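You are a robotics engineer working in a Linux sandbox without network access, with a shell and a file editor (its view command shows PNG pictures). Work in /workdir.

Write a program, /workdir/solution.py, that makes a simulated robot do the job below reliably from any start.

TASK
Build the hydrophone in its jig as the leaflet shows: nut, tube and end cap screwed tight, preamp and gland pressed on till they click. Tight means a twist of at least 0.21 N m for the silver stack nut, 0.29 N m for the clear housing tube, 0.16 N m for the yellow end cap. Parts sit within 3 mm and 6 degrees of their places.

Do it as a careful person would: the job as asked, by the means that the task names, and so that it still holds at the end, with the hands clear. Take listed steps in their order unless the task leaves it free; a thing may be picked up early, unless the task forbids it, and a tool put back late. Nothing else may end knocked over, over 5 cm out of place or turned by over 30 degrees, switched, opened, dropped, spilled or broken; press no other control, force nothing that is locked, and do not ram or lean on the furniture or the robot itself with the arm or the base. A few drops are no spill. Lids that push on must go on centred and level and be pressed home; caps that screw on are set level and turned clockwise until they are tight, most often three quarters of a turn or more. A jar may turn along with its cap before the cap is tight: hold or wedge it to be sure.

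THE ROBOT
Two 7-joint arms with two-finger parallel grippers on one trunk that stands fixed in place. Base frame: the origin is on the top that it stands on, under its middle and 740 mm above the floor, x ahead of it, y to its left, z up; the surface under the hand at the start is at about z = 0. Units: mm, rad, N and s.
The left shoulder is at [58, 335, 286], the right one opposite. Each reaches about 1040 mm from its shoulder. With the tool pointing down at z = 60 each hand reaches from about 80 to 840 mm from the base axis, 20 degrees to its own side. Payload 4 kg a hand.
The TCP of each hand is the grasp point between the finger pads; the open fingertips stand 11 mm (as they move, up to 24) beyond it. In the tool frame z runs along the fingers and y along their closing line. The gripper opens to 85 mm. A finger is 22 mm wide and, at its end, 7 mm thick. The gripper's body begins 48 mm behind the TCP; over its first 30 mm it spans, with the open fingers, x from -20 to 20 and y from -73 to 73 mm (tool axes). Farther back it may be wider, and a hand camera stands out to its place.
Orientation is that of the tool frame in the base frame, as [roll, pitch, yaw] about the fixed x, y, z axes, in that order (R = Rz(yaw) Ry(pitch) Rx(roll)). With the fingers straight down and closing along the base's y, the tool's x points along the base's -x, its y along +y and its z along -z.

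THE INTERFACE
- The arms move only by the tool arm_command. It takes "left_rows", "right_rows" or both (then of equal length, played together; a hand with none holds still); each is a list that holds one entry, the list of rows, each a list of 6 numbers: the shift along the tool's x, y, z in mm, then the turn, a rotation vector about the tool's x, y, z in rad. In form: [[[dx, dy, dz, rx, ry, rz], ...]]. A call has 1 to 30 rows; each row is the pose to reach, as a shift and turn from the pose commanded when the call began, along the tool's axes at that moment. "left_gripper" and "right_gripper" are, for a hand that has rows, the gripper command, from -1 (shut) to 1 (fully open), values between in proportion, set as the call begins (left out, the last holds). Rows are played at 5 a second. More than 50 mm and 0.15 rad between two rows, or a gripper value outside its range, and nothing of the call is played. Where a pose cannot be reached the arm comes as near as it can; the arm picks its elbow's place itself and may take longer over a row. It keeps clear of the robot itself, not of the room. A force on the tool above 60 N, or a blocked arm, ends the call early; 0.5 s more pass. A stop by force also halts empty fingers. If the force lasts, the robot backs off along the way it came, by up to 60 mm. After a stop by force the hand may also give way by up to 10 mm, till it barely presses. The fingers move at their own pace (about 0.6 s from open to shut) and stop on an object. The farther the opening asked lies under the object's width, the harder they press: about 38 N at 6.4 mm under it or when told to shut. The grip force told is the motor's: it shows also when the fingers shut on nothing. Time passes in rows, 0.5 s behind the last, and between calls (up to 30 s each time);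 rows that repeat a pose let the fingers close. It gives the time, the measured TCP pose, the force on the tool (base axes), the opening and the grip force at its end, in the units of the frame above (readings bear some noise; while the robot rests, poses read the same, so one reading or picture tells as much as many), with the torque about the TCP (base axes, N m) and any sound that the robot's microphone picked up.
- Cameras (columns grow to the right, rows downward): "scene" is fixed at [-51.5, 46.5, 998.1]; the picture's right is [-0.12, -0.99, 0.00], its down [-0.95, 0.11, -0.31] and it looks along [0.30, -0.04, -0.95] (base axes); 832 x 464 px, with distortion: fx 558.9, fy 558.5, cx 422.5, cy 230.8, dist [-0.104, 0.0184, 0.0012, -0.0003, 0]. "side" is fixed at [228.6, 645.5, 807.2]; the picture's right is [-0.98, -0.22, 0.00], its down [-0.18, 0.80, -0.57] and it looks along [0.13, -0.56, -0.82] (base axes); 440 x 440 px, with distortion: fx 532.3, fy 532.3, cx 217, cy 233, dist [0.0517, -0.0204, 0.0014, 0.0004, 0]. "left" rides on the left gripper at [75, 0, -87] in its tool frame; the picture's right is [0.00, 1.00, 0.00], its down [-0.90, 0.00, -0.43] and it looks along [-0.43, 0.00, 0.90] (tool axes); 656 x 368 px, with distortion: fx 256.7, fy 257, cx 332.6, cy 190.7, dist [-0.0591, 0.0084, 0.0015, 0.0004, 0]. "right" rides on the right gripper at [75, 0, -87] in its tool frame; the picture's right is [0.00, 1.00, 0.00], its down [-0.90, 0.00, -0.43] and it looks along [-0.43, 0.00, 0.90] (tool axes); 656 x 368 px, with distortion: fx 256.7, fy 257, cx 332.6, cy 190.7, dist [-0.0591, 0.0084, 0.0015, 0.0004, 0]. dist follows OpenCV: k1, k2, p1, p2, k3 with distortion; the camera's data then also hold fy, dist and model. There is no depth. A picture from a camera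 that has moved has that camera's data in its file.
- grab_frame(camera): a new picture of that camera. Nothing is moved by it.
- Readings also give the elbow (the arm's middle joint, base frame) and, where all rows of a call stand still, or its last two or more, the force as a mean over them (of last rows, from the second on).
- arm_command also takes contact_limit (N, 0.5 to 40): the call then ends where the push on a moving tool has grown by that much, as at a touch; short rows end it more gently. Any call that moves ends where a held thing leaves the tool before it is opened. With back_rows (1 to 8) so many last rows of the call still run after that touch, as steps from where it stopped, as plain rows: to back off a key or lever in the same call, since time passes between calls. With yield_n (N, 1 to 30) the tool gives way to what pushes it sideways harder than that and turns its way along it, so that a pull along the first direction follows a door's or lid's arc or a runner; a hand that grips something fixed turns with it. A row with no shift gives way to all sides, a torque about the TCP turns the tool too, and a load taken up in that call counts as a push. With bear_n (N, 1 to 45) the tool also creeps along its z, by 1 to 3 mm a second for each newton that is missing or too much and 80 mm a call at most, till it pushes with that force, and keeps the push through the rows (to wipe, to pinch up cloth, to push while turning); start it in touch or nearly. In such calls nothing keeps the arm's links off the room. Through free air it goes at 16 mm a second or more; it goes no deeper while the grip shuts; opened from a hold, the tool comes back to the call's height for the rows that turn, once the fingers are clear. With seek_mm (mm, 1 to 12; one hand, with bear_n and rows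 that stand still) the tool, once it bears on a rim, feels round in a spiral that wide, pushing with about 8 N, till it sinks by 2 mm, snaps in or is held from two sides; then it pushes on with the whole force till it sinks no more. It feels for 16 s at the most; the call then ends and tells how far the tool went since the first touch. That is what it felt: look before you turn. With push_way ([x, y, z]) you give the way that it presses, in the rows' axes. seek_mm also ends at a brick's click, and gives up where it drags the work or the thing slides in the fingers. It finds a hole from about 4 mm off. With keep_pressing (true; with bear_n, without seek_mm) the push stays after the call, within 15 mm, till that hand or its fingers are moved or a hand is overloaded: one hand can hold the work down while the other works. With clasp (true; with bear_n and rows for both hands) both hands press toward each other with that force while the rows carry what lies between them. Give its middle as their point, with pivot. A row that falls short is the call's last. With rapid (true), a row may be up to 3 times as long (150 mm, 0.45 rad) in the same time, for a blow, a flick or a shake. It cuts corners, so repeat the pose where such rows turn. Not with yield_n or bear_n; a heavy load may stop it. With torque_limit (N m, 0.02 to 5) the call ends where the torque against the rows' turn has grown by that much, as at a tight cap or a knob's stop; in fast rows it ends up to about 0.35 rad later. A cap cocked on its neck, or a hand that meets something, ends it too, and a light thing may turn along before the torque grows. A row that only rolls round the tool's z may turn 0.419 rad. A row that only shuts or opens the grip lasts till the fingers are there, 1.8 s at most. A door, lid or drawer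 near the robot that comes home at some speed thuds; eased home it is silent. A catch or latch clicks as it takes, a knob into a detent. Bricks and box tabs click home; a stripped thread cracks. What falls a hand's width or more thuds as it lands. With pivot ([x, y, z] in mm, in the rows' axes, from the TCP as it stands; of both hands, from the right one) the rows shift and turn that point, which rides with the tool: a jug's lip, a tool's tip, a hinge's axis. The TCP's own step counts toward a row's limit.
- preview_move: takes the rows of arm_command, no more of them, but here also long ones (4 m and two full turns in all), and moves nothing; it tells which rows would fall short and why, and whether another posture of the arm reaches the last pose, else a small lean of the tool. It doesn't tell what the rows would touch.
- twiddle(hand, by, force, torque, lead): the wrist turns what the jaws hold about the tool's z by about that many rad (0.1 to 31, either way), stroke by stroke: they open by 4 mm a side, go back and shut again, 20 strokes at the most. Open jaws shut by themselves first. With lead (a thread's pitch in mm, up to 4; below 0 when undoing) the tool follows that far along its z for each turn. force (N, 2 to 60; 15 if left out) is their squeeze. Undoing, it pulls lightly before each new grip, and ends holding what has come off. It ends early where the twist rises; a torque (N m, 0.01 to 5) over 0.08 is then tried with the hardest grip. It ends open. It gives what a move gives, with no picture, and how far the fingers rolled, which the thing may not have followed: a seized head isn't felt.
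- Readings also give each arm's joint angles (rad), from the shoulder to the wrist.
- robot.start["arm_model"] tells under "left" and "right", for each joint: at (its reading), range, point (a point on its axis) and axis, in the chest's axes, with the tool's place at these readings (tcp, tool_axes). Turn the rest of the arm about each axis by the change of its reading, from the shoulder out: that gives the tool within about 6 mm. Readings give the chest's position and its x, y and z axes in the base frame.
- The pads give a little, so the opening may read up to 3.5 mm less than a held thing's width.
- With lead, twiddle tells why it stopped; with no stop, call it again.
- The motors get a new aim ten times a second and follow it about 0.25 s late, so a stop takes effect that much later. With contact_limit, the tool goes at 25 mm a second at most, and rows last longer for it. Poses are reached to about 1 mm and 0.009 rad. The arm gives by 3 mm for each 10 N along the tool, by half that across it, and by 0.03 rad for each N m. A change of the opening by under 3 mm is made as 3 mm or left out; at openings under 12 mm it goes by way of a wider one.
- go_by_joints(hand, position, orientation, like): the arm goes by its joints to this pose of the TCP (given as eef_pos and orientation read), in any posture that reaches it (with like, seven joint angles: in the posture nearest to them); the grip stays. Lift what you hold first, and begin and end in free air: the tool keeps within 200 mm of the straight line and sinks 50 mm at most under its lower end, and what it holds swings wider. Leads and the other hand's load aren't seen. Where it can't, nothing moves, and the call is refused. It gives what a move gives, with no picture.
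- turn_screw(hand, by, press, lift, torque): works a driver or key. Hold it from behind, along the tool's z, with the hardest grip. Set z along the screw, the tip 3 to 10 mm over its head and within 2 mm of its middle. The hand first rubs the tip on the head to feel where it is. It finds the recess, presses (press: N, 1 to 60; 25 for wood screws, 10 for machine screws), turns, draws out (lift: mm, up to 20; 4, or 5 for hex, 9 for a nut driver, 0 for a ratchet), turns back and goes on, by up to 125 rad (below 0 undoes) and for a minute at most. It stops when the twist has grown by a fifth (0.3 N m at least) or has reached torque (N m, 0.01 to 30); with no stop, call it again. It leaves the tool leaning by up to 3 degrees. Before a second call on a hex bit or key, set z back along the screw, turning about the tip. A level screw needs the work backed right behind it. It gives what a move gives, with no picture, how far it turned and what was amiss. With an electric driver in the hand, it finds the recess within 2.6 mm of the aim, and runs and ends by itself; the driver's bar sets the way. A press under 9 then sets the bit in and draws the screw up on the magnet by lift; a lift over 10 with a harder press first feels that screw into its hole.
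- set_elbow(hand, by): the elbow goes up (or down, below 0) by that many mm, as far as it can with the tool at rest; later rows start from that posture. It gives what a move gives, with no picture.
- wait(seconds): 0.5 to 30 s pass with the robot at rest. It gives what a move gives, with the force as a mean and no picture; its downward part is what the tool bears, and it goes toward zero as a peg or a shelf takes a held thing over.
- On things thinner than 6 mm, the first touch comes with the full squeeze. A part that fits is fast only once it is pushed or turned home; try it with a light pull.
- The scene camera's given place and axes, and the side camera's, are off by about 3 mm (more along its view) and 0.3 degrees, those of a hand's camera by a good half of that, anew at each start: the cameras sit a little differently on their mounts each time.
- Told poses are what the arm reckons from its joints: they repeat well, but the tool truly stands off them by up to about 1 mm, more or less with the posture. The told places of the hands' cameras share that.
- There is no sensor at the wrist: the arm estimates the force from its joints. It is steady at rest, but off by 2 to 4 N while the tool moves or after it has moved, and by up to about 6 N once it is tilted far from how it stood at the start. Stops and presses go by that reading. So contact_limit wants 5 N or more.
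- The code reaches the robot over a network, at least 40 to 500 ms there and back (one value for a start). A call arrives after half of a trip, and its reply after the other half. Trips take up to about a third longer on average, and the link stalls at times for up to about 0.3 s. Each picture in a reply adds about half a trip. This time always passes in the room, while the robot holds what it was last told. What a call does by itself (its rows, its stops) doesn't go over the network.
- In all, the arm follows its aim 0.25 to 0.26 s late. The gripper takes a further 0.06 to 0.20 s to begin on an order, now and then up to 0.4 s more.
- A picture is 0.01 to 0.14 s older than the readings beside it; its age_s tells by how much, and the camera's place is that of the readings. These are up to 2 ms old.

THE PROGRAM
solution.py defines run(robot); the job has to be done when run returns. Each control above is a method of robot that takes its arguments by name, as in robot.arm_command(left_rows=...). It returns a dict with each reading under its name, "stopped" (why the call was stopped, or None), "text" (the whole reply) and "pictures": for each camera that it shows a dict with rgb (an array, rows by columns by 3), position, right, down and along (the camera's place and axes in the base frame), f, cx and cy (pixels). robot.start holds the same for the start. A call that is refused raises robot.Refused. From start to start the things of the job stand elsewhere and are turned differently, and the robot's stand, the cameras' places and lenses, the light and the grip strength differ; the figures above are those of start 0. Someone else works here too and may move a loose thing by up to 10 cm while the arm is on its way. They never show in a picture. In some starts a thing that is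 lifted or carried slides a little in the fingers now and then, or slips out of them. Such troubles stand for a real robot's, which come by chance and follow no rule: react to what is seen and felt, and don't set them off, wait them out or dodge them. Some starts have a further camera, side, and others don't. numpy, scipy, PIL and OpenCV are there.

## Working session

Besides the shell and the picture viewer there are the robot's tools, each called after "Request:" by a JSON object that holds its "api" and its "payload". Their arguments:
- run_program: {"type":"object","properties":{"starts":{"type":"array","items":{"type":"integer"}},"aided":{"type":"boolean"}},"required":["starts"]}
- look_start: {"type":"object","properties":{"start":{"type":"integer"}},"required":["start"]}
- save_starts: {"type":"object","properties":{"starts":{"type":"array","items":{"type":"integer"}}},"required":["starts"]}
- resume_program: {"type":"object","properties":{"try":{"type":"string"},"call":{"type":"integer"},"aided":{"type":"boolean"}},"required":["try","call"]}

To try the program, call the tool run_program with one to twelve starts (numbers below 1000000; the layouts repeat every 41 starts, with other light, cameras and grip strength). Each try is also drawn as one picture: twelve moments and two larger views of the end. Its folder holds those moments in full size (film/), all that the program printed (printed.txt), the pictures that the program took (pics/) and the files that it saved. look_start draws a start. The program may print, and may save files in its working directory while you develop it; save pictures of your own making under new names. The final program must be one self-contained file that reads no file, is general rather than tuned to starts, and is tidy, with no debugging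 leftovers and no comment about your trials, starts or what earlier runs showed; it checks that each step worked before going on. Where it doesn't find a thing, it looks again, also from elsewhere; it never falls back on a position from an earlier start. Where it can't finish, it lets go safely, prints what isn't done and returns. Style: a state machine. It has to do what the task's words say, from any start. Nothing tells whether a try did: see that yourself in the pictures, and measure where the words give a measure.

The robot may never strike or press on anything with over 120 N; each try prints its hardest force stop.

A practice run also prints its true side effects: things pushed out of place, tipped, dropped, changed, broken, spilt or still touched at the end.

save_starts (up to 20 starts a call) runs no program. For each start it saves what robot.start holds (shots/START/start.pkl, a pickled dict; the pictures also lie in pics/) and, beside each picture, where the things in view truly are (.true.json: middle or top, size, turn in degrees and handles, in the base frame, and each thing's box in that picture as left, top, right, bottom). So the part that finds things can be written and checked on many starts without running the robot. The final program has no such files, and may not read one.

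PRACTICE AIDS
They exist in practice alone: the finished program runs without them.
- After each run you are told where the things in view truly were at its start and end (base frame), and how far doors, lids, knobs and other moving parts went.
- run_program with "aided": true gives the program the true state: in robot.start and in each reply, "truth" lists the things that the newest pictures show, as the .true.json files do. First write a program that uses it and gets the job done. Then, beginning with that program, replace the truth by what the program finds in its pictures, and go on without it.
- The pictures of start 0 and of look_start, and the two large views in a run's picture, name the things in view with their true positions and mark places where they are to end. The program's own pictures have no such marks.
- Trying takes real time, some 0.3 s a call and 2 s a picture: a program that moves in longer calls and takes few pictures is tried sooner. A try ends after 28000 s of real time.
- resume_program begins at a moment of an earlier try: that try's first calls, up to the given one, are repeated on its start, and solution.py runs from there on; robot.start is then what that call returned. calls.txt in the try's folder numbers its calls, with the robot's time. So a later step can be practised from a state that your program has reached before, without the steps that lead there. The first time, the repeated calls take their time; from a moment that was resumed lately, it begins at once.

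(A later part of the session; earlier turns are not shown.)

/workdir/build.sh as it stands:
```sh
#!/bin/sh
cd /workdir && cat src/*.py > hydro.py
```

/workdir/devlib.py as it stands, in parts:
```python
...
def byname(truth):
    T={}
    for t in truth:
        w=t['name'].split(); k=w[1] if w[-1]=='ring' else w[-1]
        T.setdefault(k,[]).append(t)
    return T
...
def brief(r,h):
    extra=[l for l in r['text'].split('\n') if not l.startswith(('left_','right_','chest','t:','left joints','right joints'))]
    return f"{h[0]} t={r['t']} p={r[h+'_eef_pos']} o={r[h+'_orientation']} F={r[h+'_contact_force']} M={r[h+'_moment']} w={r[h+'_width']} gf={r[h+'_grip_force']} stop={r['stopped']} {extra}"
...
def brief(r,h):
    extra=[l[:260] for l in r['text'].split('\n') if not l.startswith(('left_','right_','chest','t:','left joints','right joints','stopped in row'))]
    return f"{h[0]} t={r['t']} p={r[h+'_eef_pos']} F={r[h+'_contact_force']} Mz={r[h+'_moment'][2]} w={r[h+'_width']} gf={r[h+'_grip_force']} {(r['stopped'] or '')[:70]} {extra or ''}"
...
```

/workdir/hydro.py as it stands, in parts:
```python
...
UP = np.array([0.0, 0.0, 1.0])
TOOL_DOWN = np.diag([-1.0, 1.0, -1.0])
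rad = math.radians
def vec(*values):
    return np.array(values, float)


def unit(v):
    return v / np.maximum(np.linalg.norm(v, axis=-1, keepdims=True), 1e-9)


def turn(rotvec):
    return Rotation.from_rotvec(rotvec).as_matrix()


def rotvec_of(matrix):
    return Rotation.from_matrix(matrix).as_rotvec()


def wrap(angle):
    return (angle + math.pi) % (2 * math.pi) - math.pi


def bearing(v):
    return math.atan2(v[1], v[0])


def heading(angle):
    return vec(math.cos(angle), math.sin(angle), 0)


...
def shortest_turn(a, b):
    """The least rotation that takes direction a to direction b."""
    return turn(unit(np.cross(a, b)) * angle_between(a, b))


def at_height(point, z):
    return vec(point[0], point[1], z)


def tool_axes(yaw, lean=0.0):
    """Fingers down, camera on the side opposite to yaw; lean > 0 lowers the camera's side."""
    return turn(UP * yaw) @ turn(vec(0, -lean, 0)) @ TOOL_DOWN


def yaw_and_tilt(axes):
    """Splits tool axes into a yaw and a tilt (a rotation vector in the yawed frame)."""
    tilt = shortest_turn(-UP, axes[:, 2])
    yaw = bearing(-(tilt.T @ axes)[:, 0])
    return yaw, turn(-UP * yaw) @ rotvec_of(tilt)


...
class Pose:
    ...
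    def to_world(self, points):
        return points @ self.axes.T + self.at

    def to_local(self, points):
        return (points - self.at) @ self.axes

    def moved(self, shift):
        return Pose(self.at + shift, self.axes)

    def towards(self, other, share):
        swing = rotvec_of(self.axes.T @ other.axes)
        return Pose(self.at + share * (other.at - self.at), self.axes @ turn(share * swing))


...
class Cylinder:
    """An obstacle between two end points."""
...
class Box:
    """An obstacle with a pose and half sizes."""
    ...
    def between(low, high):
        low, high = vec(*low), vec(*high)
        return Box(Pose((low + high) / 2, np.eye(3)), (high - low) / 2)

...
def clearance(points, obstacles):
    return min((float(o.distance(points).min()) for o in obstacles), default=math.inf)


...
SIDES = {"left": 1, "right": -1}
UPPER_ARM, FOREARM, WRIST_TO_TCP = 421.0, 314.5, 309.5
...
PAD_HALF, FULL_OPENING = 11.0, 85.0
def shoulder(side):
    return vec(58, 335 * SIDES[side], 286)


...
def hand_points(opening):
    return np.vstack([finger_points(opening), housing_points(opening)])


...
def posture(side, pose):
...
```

```bash
cd /workdir
cat > src/c_arm.py <<'EOF'
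# ---------------------------------------------------------------- moving the arms

class Trouble(Exception):
    """A step did not work; the job looks again and tries anew."""


def spaced(corners, step, swing=0.125):
    """Poses along a chain of corners, at most step mm apart, easing in and out."""
    costs = [max(np.linalg.norm(b.at - a.at) / step, np.linalg.norm(rotvec_of(a.axes.T @ b.axes)) / swing, 1e-6)
             for a, b in zip(corners, corners[1:])]
    marks = np.r_[0, np.cumsum(costs)]
    count = math.ceil(marks[-1] + 1) if marks[-1] > 2 else math.ceil(marks[-1])
    paces = np.ones(count)
    if marks[-1] > 2:
        paces[[0, -1]] = 0.5
    poses = []
    for mark in np.cumsum(paces) / paces.sum() * marks[-1]:
        i = min(np.searchsorted(marks, mark) - 1, len(costs) - 1)
        poses.append(corners[i].towards(corners[i + 1], (mark - marks[i]) / costs[i]))
    return poses


def sweep(side, start, goal, extra_turns, round_shoulder):
    """Poses from start to goal, in a line or in an arc round the shoulder."""
    (yaw0, tilt0), (yaw1, tilt1) = yaw_and_tilt(start.axes), yaw_and_tilt(goal.axes)
    yaw_change = wrap(yaw1 - yaw0) + 2 * math.pi * extra_turns
    w0, w1 = (p.at - WRIST_TO_TCP * p.axes[:, 2] - shoulder(side) for p in (start, goal))
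    count = math.ceil(max(np.linalg.norm(goal.at - start.at) / 30, abs(yaw_change) / 0.15,
                          np.linalg.norm(tilt1 - tilt0) / 0.12, 1))
    poses = []
    for s in np.linspace(0, 1, count + 1)[1:]:
        axes = turn(UP * (yaw0 + s * yaw_change)) @ turn(tilt0 + s * (tilt1 - tilt0)) @ TOOL_DOWN
        at = start.at + s * (goal.at - start.at)
        if round_shoulder:
            radius = (1 - s) * np.hypot(*w0[:2]) + s * np.hypot(*w1[:2])
            wrist = radius * heading(bearing(w0) + s * wrap(bearing(w1) - bearing(w0)))
            at = at_height(shoulder(side) + wrist + WRIST_TO_TCP * axes[:, 2], at[2])
        poses.append(Pose(at, axes))
    return poses


def within_reach(side, poses):
    """Whether the arm can run through the poses with its elbow up; the first may be strained."""
    last = posture(side, poses[0])
    least = min(last.slack, 0) - 0.03
    for pose in poses[1:]:
        now = posture(side, pose)
        if now.slack < least or abs(now.roll - last.roll) > 1.2:
            return False
        last = now
    return True


def plan_route(side, start, goal, points, obstacles, margin=22.0):
    """A chain of poses to the goal that is in reach and keeps the points off the obstacles."""
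    ends = [clearance(p.to_world(points), obstacles) for p in (start, goal)]
    level = max(start.at[2], goal.at[2])
    for height in [None] + [level + rise for rise in (0, 50, 100, 160, 230) if level + rise < 420]:
        first, last = ((p if height is None else Pose(at_height(p.at, height), p.axes)) for p in (start, goal))
        for extra_turns in (0, 1, -1):
            for round_shoulder in (False, True):
                poses = [start] + spaced([start, first], 25) + sweep(side, first, last, extra_turns, round_shoulder)
                poses += spaced([last, goal], 25)
                if not within_reach(side, poses):
                    continue
                away = [[np.linalg.norm(p.at - end.at) for end in (start, goal)] for p in poses]
                needs = np.minimum((ends + 0.1 * np.array(away) - 2).min(1), margin)
                if all(clearance(p.to_world(points), obstacles) >= need for p, need in zip(poses, needs)):
                    return poses
    return None


class Arm:
    """One arm with its gripper. It keeps track of the pose that was last commanded."""

    def __init__(self, robot, side, readings):
        self.robot, self.side, self.readings = robot, side, readings
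        self.aim = self.pose
        self.opening = FULL_OPENING

    def read(self, name):
        return self.readings[f"{self.side}_{name}"]

    @property
    def pose(self):
        return Pose(vec(*self.read("eef_pos")), Rotation.from_euler("xyz", self.read("orientation")).as_matrix())

    @property
    def width(self):
        return self.read("width")

    def call(self, name, **arguments):
        try:
            reply = getattr(self.robot, name)(**arguments)
        except self.robot.Refused as refusal:
            raise Trouble(f"{name} was refused: {refusal}") from refusal
        self.readings.update(reply)
        return reply

    def rows(self, poses):
        """As many of the poses as fit into one call, as rows."""
        rows = [np.zeros(6)]
        for pose in poses[:30]:
            row = np.r_[self.aim.to_local(pose.at), rotvec_of(self.aim.axes.T @ pose.axes)]
            if len(rows) > 1 and np.linalg.norm(row[3:] - rows[-1][3:]) > 0.148:
                break
            rows.append(row)
        return [row.tolist() for row in rows[1:]]

    def play(self, poses, opening=None, **options):
        """Plays the poses; returns the last reply, which may tell of a stop."""
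        while True:
            rows = self.rows(poses)
            if opening is not None:
                self.opening = float(np.clip(opening, 0, FULL_OPENING))
                options[f"{self.side}_gripper"] = 2 * self.opening / FULL_OPENING - 1
            reply = self.call("arm_command", **{f"{self.side}_rows": [rows]}, **options)
            self.aim = poses[len(rows) - 1]
            astray = np.linalg.norm(self.pose.at - self.aim.at) > 4
            if reply["stopped"] or astray or "bear_n" in options:
                self.aim = self.pose
                return reply
            self.aim = self.aim.towards(self.pose, 0.2)
            poses = poses[len(rows):]
            if not poses:
                return reply

    def run(self, corners, step=40.0, opening=None):
        """Goes through the corners in free air."""
        reply = self.play(spaced([self.aim] + corners, step), opening)
        if reply["stopped"]:
            raise Trouble(reply["stopped"])
        if np.linalg.norm(self.pose.at - corners[-1].at) > 5:
            raise Trouble(f"the {self.side} hand fell short of its aim")

    def feel(self, goal, step=4.0, limit=6.0):
        """Goes gently toward the goal; tells whether it touched something on the way."""
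        reply = self.play(spaced([self.aim, goal], step), contact_limit=limit)
        if "left the tool" in (reply["stopped"] or ""):
            raise Trouble(reply["stopped"])
        return bool(reply["stopped"])

    def grip(self, opening):
        self.play([self.aim] * 2, opening)

    def press(self, force, seconds, **options):
        """Bears straight down with that force."""
        way = (self.aim.axes.T @ -UP).tolist()
        return self.play([self.aim] * round(5 * seconds), bear_n=force, push_way=way, **options)


EOF
./build.sh; cat > exp.py <<'EOF'
from hydro import *
from devlib import byname,brief
import pickle
class X:
    def __init__(s,robot):
        s.robot=robot; s.rd=dict(robot.start)
        if 'left_eef_pos' not in s.rd: s.rd.update(robot.wait(seconds=0.5))
        s.arm={h:Arm(robot,h,s.rd) for h in SIDES}; s.obs=[]
    def T(s,cam='scene'): return byname(s.robot.grab_frame(camera=cam)['truth'])
    def tr(s,k,cam='scene'): return [(t['centre'],t['yaw'],t['tilt']) for t in s.T(cam).get(k,[])]
    def setup(s,J):
        s.J=J
        n=vec(-0.891,0,0.454); ax=np.array([[0.454,0,0.891],[0,1,0],n*-1]).T
        s.obs=[Box.between((-200,-900,-50),(900,900,9)),Cylinder(J,J+UP*125,30),Box(Pose(J+vec(180,0,0)+ax[:,0]*150+ax[:,2]*10,ax),vec(150,260,10))]
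    def go(s,h,at,axes,opening=None):
        a=s.arm[h]; goal=Pose(vec(*at),axes)
        r=plan_route(h,a.aim,goal,hand_points(a.opening),s.obs)
        if r is None: print('NO ROUTE',h,at,posture(h,goal)); raise SystemExit
        a.run(r,opening=opening)
    def park(s,h):
        g=SIDES[h]; s.go(h,(360,g*440,280),tool_axes(rad(60*g)))
    def say(s,h,txt=''): print(txt,brief(s.rd,h),'el',s.rd[h+'_elbow'],'q7',s.rd[h+'_joint angles'][6])
    def snap(s,cam,name):
        r=s.robot.grab_frame(camera=cam); p=r['pictures'][cam]
        pickle.dump((p,{k:v for k,v in s.rd.items() if k not in('pictures','truth')},r.get('truth')),open(f'{name}.pkl','wb'))
        cv2.imwrite(f'{name}.png',p['rgb'][:,:,::-1])
EOF
cat > solution.py <<'EOF'
import sys; sys.path.insert(0,'/workdir')
from exp import *
def run(robot):
    x=X(robot); T=x.T(); J=vec(*T['seal'][0]['centre'])+[-90,-120,-20]; x.setup(J)
    x.park('right'); x.say('right')
    h='left'; a=x.arm[h]
    # seal by its wall
    c=vec(*T['seal'][0]['centre']); c[2]=19.5
    L=rad(38); R=tool_axes(rad(-35)+rad(170),L); off=vec(7.5,26,19.3)
    R=tool_axes(rad(225),L); R=tool_axes(rad(135),L)
    print(posture(h,Pose(c-R@off,R)))
    x.go(h,c-R@off+UP*40,R,opening=17); print(a.feel(Pose(c-R@off,R))); x.say(h); a.grip(0); x.say(h,'grip'); x.snap(h,'seal_b')
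    a.run([a.aim.moved(UP*130)],20); x.snap(h,'seal_up')
    R=tool_axes(rad(20),L)
    x.go(h,J+UP*140-R@off,R); x.say(h); x.snap(h,'seal_carry')
    print(a.feel(Pose(J+UP*50-R@off,R),8),a.feel(Pose(J+UP*30-R@off,R),2)); x.say(h,'down'); x.snap(h,'seal_down')
    a.grip(16); x.snap(h,'seal_rel'); a.run([a.aim.moved(UP*130)],20); print(x.tr('seal',h))
    # tube
    t=x.T()['tube'][0]; c=vec(*t['centre']); yaw=rad(t['yaw']); tl=rad(t['tilt'])
    ax=vec(math.sin(yaw)*math.sin(tl),-math.cos(yaw)*math.sin(tl),math.cos(tl)); print(c,ax)
    for k,(yw,dx) in enumerate([(40,0),(130,0),(220,0)]):
        R=tool_axes(rad(yw)); x.go(h,at_height(c,135)-R[:,0]*40,R,opening=85); x.snap(h,f'tube{k}')
    R=shortest_turn(unit(at_height(ax,0)),ax)@tool_axes(bearing(ax)+math.pi,rad(30))
    g=Pose(c+ax*20-R[:,2]*6,R); print(posture(h,g))
    x.go(h,g.at+UP*70,R,opening=80); print(a.feel(g,6)); a.grip(0); x.say(h,'tube grip'); x.snap(h,'tube_in')
    loc=g.to_local(c)
    a.run([a.aim.moved(UP*120)],25)
    S=J+vec(60,190,0)
    R=tool_axes(rad(130),rad(-60)); g=Pose(at_height(S,65)-R@loc,R); print(posture(h,g))
    x.go(h,g.at+UP*50,R); x.say(h); print(x.tr('tube')); x.snap(h,'tube_upr')
    print(a.feel(g.moved(-UP*6),3)); x.say(h,'down'); a.grip(85); a.run([a.aim.moved(-R[:,2]*70)],20); print(x.tr('tube'))
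    x.go(h,(430,300,300),tool_axes(rad(90)))
    # side views of the standing tube and of the left hand
    r='right'; R=tool_axes(rad(50),rad(50)); print(posture(r,Pose(S+vec(-60,-70,170),R)))
    R=tool_axes(rad(35),rad(45)); x.go(r,S+vec(-70,-55,170),R); x.snap(r,'tube_side'); x.say(r)
    R=tool_axes(rad(35),rad(62)); x.go(r,S+vec(-90,-70,290),R); x.say(r)
    for k,yw in enumerate((35,125)):
        x.go(h,S+vec(90,70,130),tool_axes(rad(yw))); x.snap(r,f'hand{k}')
    x.park(r)
    R=tool_axes(rad(90)); c=vec(*x.T()['tube'][0]['centre'])
    x.go(h,at_height(c,170)-R[:,0]*75,R); x.snap(h,'tube_top')
    x.go(h,at_height(c,170),R,opening=80); a.feel(Pose(at_height(c,121-12),R),8); a.grip(0); x.say(h,'regrip')
    a.run([a.aim.moved(UP*130)],25); x.go(h,J+UP*(130+100),R); x.snap(h,'tube_held')
    print(a.feel(Pose(J+UP*(45+100),R),8),a.feel(Pose(J+UP*(15+100),R),2)); x.say(h,'on boss'); print(x.tr('tube'))
    a.press(6,1.6); x.say(h,'bear'); print(x.tr('tube'))
    for i in range(6):
        q=a.call('twiddle',hand=h,by=4,lead=2,torque=0.4,force=15); x.say(h); print(x.tr('tube'))
        if q['stopped']: break
EOF
```

```text
(no output)
```

Request:
{"api": "run_program", "payload": {"starts": [1], "aided": true}}

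```text
start 1: the program ran to its end; ended at 61 s after 30 calls; force stops 0; side effects: hy tube is still touched; picture: runs/012_start1/film.png
truly, at the start (base frame, mm): red seal ring middle [395.0, 80.0, 20.0], turned -88.0 degrees; blue insulating sleeve middle [255.0, 82.0, 32.0], turned -92.0 degrees; cream piezo ring middle [310.0, 130.0, 21.0], turned -94.0 degrees; copper contact ring middle [235.0, -145.0, 20.0], turned -85.0 degrees; cream piezo ring middle [310.0, 200.0, 21.0], turned -89.0 degrees; copper contact ring middle [235.0, -215.0, 20.0], turned -89.0 degrees; cream piezo ring middle [235.0, 130.0, 21.0], turned -89.0 degrees; copper contact ring middle [310.0, -145.0, 20.0], turned -90.0 degrees; cream piezo ring middle [235.0, 200.0, 21.0], turned -94.0 degrees; brass tail weight middle [310.0, -215.0, 16.0], turned -92.0 degrees; silver stack nut middle [166.0, -241.0, 16.0], turned -60.0 degrees; green preamp can middle [200.0, -293.0, 18.0], turned 91.0 degrees; clear housing tube middle [484.0, 192.0, 33.0], turned -76.0 degrees; yellow end cap middle [370.0, -317.0, 19.0], turned 98.0 degrees; black cable gland middle [427.0, -187.0, 18.0], turned -138.0 degrees; hydrophone leaflet middle [593.0, -60.0, 133.0], turned -92.0 degrees
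truly, at the end (base frame, mm): red seal ring middle [304.0, -40.0, 22.0], turned 154.0 degrees; blue insulating sleeve middle [255.0, 82.0, 32.0], turned -92.0 degrees; cream piezo ring middle [310.0, 130.0, 21.0], turned -94.0 degrees; copper contact ring middle [235.0, -145.0, 20.0], turned -85.0 degrees; cream piezo ring middle [310.0, 200.0, 21.0], turned -89.0 degrees; copper contact ring middle [235.0, -215.0, 20.0], turned -89.0 degrees; cream piezo ring middle [235.0, 130.0, 21.0], turned -89.0 degrees; copper contact ring middle [310.0, -145.0, 20.0], turned -90.0 degrees; cream piezo ring middle [235.0, 200.0, 21.0], turned -94.0 degrees; brass tail weight middle [310.0, -215.0, 16.0], turned -92.0 degrees; silver stack nut middle [166.0, -241.0, 16.0], turned -60.0 degrees; green preamp can middle [200.0, -293.0, 18.0], turned 91.0 degrees; clear housing tube middle [486.0, 194.0, 153.0], turned -72.0 degrees; yellow end cap middle [370.0, -317.0, 19.0], turned 98.0 degrees; black cable gland middle [427.0, -187.0, 18.0], turned -138.0 degrees; hydrophone leaflet middle [593.0, -60.0, 133.0], turned -92.0 degrees
 r t=3.1 p=[359.4, -440.2, 280.4] F=[0.0, -0.3, -0.4] Mz=0.02 w=85.3 gf=0.0   el [70.9, -392.2, 702.0] q7 2.288
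Posture(elbow=array([356.09749086, 108.52234279, 478.57922194]), wrist=array([552.34498548, -40.57543286, 283.21539685]), roll=3.035376900688797, slack=0.4206720842644669)
False
 l t=11.2 p=[418.1, 94.1, 39.4] F=[1.1, 0.4, 2.4] Mz=0.53 w=16.6 gf=0.1   el [388.0, 146.1, 474.1] q7 -0.028
grip l t=12.8 p=[418.1, 94.2, 39.4] F=[0.6, 0.8, 1.5] Mz=0.53 w=6.5 gf=43.1   el [388.0, 146.1, 474.1] q7 -0.028
 l t=20.4 p=[306.9, -66.8, 159.4] F=[0.7, 0.5, -2.3] Mz=0.08 w=6.5 gf=43.4   el [212.1, 96.9, 601.9] q7 0.651
False True
down l t=27.9 p=[307.6, -66.7, 60.3] F=[-0.7, 1.2, -0.6] Mz=0.14 w=6.5 gf=43.0 stopped in row 8 (left hand): the force on the tool changed by as much  el [223.9, 44.1, 547.0] q7 0.459
[([304.0, -40.0, 22.0], 154.0, 0)]
[485. 192.  33.] [-0.96498034 -0.24059662  0.10452846]
Posture(elbow=array([268.2149772 , 202.23127938, 625.73979777]), wrist=array([341.18679535, 156.1433409 , 323.31416115]), roll=2.4030572398024783, slack=0.0490308041519289)
False
tube grip l t=58.1 p=[463.2, 186.8, 40.5] F=[1.7, -0.6, -1.3] Mz=0.39 w=51.8 gf=44.8   el [321.0, 277.9, 612.1] q7 0.78
Posture(elbow=array([455.85788807, 408.61449134, 402.32285917]), wrist=array([189.37048904, 359.30710065, 242.75      ]), roll=5.42784634655727, slack=np.float64(-1.1557349597189743))
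NO ROUTE left [361.6599776  153.98048369 138.        ] Posture(elbow=array([400.35462522, 398.34488357, 522.68911321]), wrist=array([189.37048904, 359.30710065, 292.75      ]), roll=5.645490108389913, slack=np.float64(-1.2222928932851291))
```

```bash
cd /workdir; head -c 1800 runs/012*/printed.txt; tail -1 runs/012*/calls.txt
```

```text
 r t=3.1 p=[359.4, -440.2, 280.4] F=[0.0, -0.3, -0.4] Mz=0.02 w=85.3 gf=0.0   el [70.9, -392.2, 702.0] q7 2.288
Posture(elbow=array([356.09749086, 108.52234279, 478.57922194]), wrist=array([552.34498548, -40.57543286, 283.21539685]), roll=3.035376900688797, slack=0.4206720842644669)
False
 l t=11.2 p=[418.1, 94.1, 39.4] F=[1.1, 0.4, 2.4] Mz=0.53 w=16.6 gf=0.1   el [388.0, 146.1, 474.1] q7 -0.028
grip l t=12.8 p=[418.1, 94.2, 39.4] F=[0.6, 0.8, 1.5] Mz=0.53 w=6.5 gf=43.1   el [388.0, 146.1, 474.1] q7 -0.028
 l t=20.4 p=[306.9, -66.8, 159.4] F=[0.7, 0.5, -2.3] Mz=0.08 w=6.5 gf=43.4   el [212.1, 96.9, 601.9] q7 0.651
False True
down l t=27.9 p=[307.6, -66.7, 60.3] F=[-0.7, 1.2, -0.6] Mz=0.14 w=6.5 gf=43.0 stopped in row 8 (left hand): the force on the tool changed by as much  el [223.9, 44.1, 547.0] q7 0.459
[([304.0, -40.0, 22.0], 154.0, 0)]
[485. 192.  33.] [-0.96498034 -0.24059662  0.10452846]
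Posture(elbow=array([268.2149772 , 202.23127938, 625.73979777]), wrist=array([341.18679535, 156.1433409 , 323.31416115]), roll=2.4030572398024783, slack=0.0490308041519289)
False
tube grip l t=58.1 p=[463.2, 186.8, 40.5] F=[1.7, -0.6, -1.3] Mz=0.39 w=51.8 gf=44.8   el [321.0, 277.9, 612.1] q7 0.78
Posture(elbow=array([455.85788807, 408.61449134, 402.32285917]), wrist=array([189.37048904, 359.30710065, 242.75      ]), roll=5.42784634655727, slack=np.float64(-1.1557349597189743))
NO ROUTE left [361.6599776  153.98048369 138.        ] Posture(elbow=array([400.35462522, 398.34488357, 522.68911321]), wrist=array([189.37048904, 359.30710065, 292.75      ]), roll=5.645490108389913, slack=np.float64(-1.2222928932851291))
30 60.5 s arm_command
```

```bash
cd /workdir
cat > solution.py <<'EOF'
import sys; sys.path.insert(0,'/workdir')
from exp import *
def run(robot):
    x=X(robot); J=vec(305,-40,0); x.setup(J)
    h='left'; a=x.arm[h]; a.opening=0
    loc=a.aim.to_local(vec(*x.T()['tube'][0]['centre']))
    S=J+vec(90,200,0)
    g=max((Pose(at_height(S,65)-R@loc,R) for R in [tool_axes(rad(y),rad(-60)) for y in range(0,360,10)]),key=lambda g:posture(h,g).slack-(posture(h,g).wrist[1]<200)); R=g.axes; print(posture(h,g),yaw_and_tilt(R))
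    x.go(h,g.at+UP*50,R); x.say(h); print(x.tr('tube')); x.snap(h,'tube_upr')
    print(a.feel(g.moved(-UP*6),3)); x.say(h,'down'); a.grip(85); a.run([a.aim.moved(-R[:,2]*70)],20); print(x.tr('tube'))
    x.go(h,(430,330,300),tool_axes(rad(90)))
    r='right'
    R=tool_axes(rad(35),rad(45)); x.go(r,S+vec(-30,-25,170),R); x.snap(r,'tube_side'); x.say(r)
    R=tool_axes(rad(30),rad(55)); x.go(r,S+vec(0,-60,290),R); x.say(r)
    for k,yw in enumerate((35,125)):
        x.go(h,S+vec(150,90,150),tool_axes(rad(yw))); x.snap(r,f'hand{k}')
    x.park(r)
    R=tool_axes(rad(90)); c=vec(*x.T()['tube'][0]['centre'])
    x.go(h,at_height(c,170)-R[:,0]*75,R); x.snap(h,'tube_top')
    x.go(h,at_height(c,170),R,opening=80); a.feel(Pose(at_height(c,121-12),R),8); a.grip(0); x.say(h,'regrip')
    a.run([a.aim.moved(UP*130)],25); x.go(h,J+UP*(130+100),R); x.snap(h,'tube_held')
    print(a.feel(Pose(J+UP*(45+100),R),8),a.feel(Pose(J+UP*(15+100),R),2)); x.say(h,'on boss'); print(x.tr('tube'))
    a.press(6,1.6); x.say(h,'bear'); print(x.tr('tube'))
    for i in range(6):
        q=a.call('twiddle',hand=h,by=4,lead=2,torque=0.4,force=15); x.say(h); print(x.tr('tube'))
        if q['stopped']: break
EOF
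```

```text
(no output)
```

Request:
{"api": "resume_program", "payload": {"try": "012_start1", "call": 30, "aided": true}}

```text
start 1: the program crashed; ended at 75 s after 9 calls; force stops 1, the hardest at 60 N; side effects: none; picture: runs/013_start1/film.png
truly, at the start (base frame, mm): red seal ring middle [395.0, 80.0, 20.0], turned -88.0 degrees; blue insulating sleeve middle [255.0, 82.0, 32.0], turned -92.0 degrees; cream piezo ring middle [310.0, 130.0, 21.0], turned -94.0 degrees; copper contact ring middle [235.0, -145.0, 20.0], turned -85.0 degrees; cream piezo ring middle [310.0, 200.0, 21.0], turned -89.0 degrees; copper contact ring middle [235.0, -215.0, 20.0], turned -89.0 degrees; cream piezo ring middle [235.0, 130.0, 21.0], turned -89.0 degrees; copper contact ring middle [310.0, -145.0, 20.0], turned -90.0 degrees; cream piezo ring middle [235.0, 200.0, 21.0], turned -94.0 degrees; brass tail weight middle [310.0, -215.0, 16.0], turned -92.0 degrees; silver stack nut middle [166.0, -241.0, 16.0], turned -60.0 degrees; green preamp can middle [200.0, -293.0, 18.0], turned 91.0 degrees; clear housing tube middle [484.0, 192.0, 33.0], turned -76.0 degrees; yellow end cap middle [370.0, -317.0, 19.0], turned 98.0 degrees; black cable gland middle [427.0, -187.0, 18.0], turned -138.0 degrees; hydrophone leaflet middle [593.0, -60.0, 133.0], turned -92.0 degrees
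truly, at the end (base frame, mm): red seal ring middle [304.0, -40.0, 22.0], turned 154.0 degrees; blue insulating sleeve middle [255.0, 82.0, 32.0], turned -92.0 degrees; cream piezo ring middle [310.0, 130.0, 21.0], turned -94.0 degrees; copper contact ring middle [235.0, -145.0, 20.0], turned -85.0 degrees; cream piezo ring middle [310.0, 200.0, 21.0], turned -89.0 degrees; copper contact ring middle [235.0, -215.0, 20.0], turned -89.0 degrees; cream piezo ring middle [235.0, 130.0, 21.0], turned -89.0 degrees; copper contact ring middle [310.0, -145.0, 20.0], turned -90.0 degrees; cream piezo ring middle [235.0, 200.0, 21.0], turned -94.0 degrees; brass tail weight middle [310.0, -215.0, 16.0], turned -92.0 degrees; silver stack nut middle [166.0, -241.0, 16.0], turned -60.0 degrees; green preamp can middle [200.0, -293.0, 18.0], turned 91.0 degrees; clear housing tube middle [396.0, 160.0, 65.0], turned -17.0 degrees; yellow end cap middle [370.0, -317.0, 19.0], turned 98.0 degrees; black cable gland middle [427.0, -187.0, 18.0], turned -138.0 degrees; hydrophone foot middle [305.0, -40.0, 66.0], turned -90.0 degrees
Posture(elbow=array([421.10445188, 334.9030271 , 499.06371727]), wrist=array([605.27251169, 334.85384206, 244.12769916]), roll=0.38610563138681203, slack=0.1861056313868117) (0.6981317007977319, array([2.97773966e-16, 1.04719755e+00, 0.00000000e+00]))
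 l t=64.5 p=[401.0, 161.8, 139.6] F=[-0.6, 2.2, 0.7] Mz=0.58 w=51.8 gf=44.4   el [401.2, 514.7, 447.9] q7 2.119
[([397.0, 160.0, 115.0], -17.0, 0)]
True
down l t=70.0 p=[400.2, 162.7, 90.0] F=[-1.2, 1.0, 2.7] Mz=0.46 w=51.8 gf=44.7 stopped in row 20 (left hand): the force on the tool changed by as muc  el [415.1, 515.1, 416.0] q7 2.159
[([396.0, 160.0, 65.0], -17.0, 0)]
Traceback (most recent call last):
  File "solution.py", line 11, in run
    x.go(h,(430,330,300),tool_axes(rad(90)))
    ~~~~^^^^^^^^^^^^^^^^^^^^^^^^^^^^^^^^^^^^
  File "/workdir/exp.py", line 19, in go
    a.run(r,opening=opening)
    ~~~~~^^^^^^^^^^^^^^^^^^^
  File "/workdir/hydro.py", line 331, in run
    raise Trouble(reply["stopped"])
hydro.Trouble: stopped in row 3 (left hand): the force on the tool passed its limit at 60 N (the readings are from after the stop); the commanded pose is now the measured one
```

```bash
cd /workdir; head -c 1300 runs/013*/printed.txt; tail -1 runs/013*/calls.txt
```

```text
Posture(elbow=array([421.10445188, 334.9030271 , 499.06371727]), wrist=array([605.27251169, 334.85384206, 244.12769916]), roll=0.38610563138681203, slack=0.1861056313868117) (0.6981317007977319, array([2.97773966e-16, 1.04719755e+00, 0.00000000e+00]))
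 l t=64.5 p=[401.0, 161.8, 139.6] F=[-0.6, 2.2, 0.7] Mz=0.58 w=51.8 gf=44.4   el [401.2, 514.7, 447.9] q7 2.119
[([397.0, 160.0, 115.0], -17.0, 0)]
True
down l t=70.0 p=[400.2, 162.7, 90.0] F=[-1.2, 1.0, 2.7] Mz=0.46 w=51.8 gf=44.7 stopped in row 20 (left hand): the force on the tool changed by as muc  el [415.1, 515.1, 416.0] q7 2.159
[([396.0, 160.0, 65.0], -17.0, 0)]
Traceback (most recent call last):
  File "solution.py", line 11, in run
    x.go(h,(430,330,300),tool_axes(rad(90)))
    ~~~~^^^^^^^^^^^^^^^^^^^^^^^^^^^^^^^^^^^^
  File "/workdir/exp.py", line 19, in go
    a.run(r,opening=opening)
    ~~~~~^^^^^^^^^^^^^^^^^^^
  File "/workdir/hydro.py", line 331, in run
    raise Trouble(reply["stopped"])
hydro.Trouble: stopped in row 3 (left hand): the force on the tool passed its limit at 60 N (the readings are from 39 75.0 s arm_command
```

```bash
cd /workdir; ls; ls src runs
```

```text
__pycache__
build.sh
devlib.py
exp.py
hydro.py
lay.py
mont.py
pics
runs
shots
solution.py
src
start0
v
runs:
002_start0
003_start1
004_start1
005_start0
006_start18
007_start18
008_start18
009_start18
010_start18
011_start18
012_start1
013_start1

src:
a_geometry.py
b_body.py
c_arm.py
```

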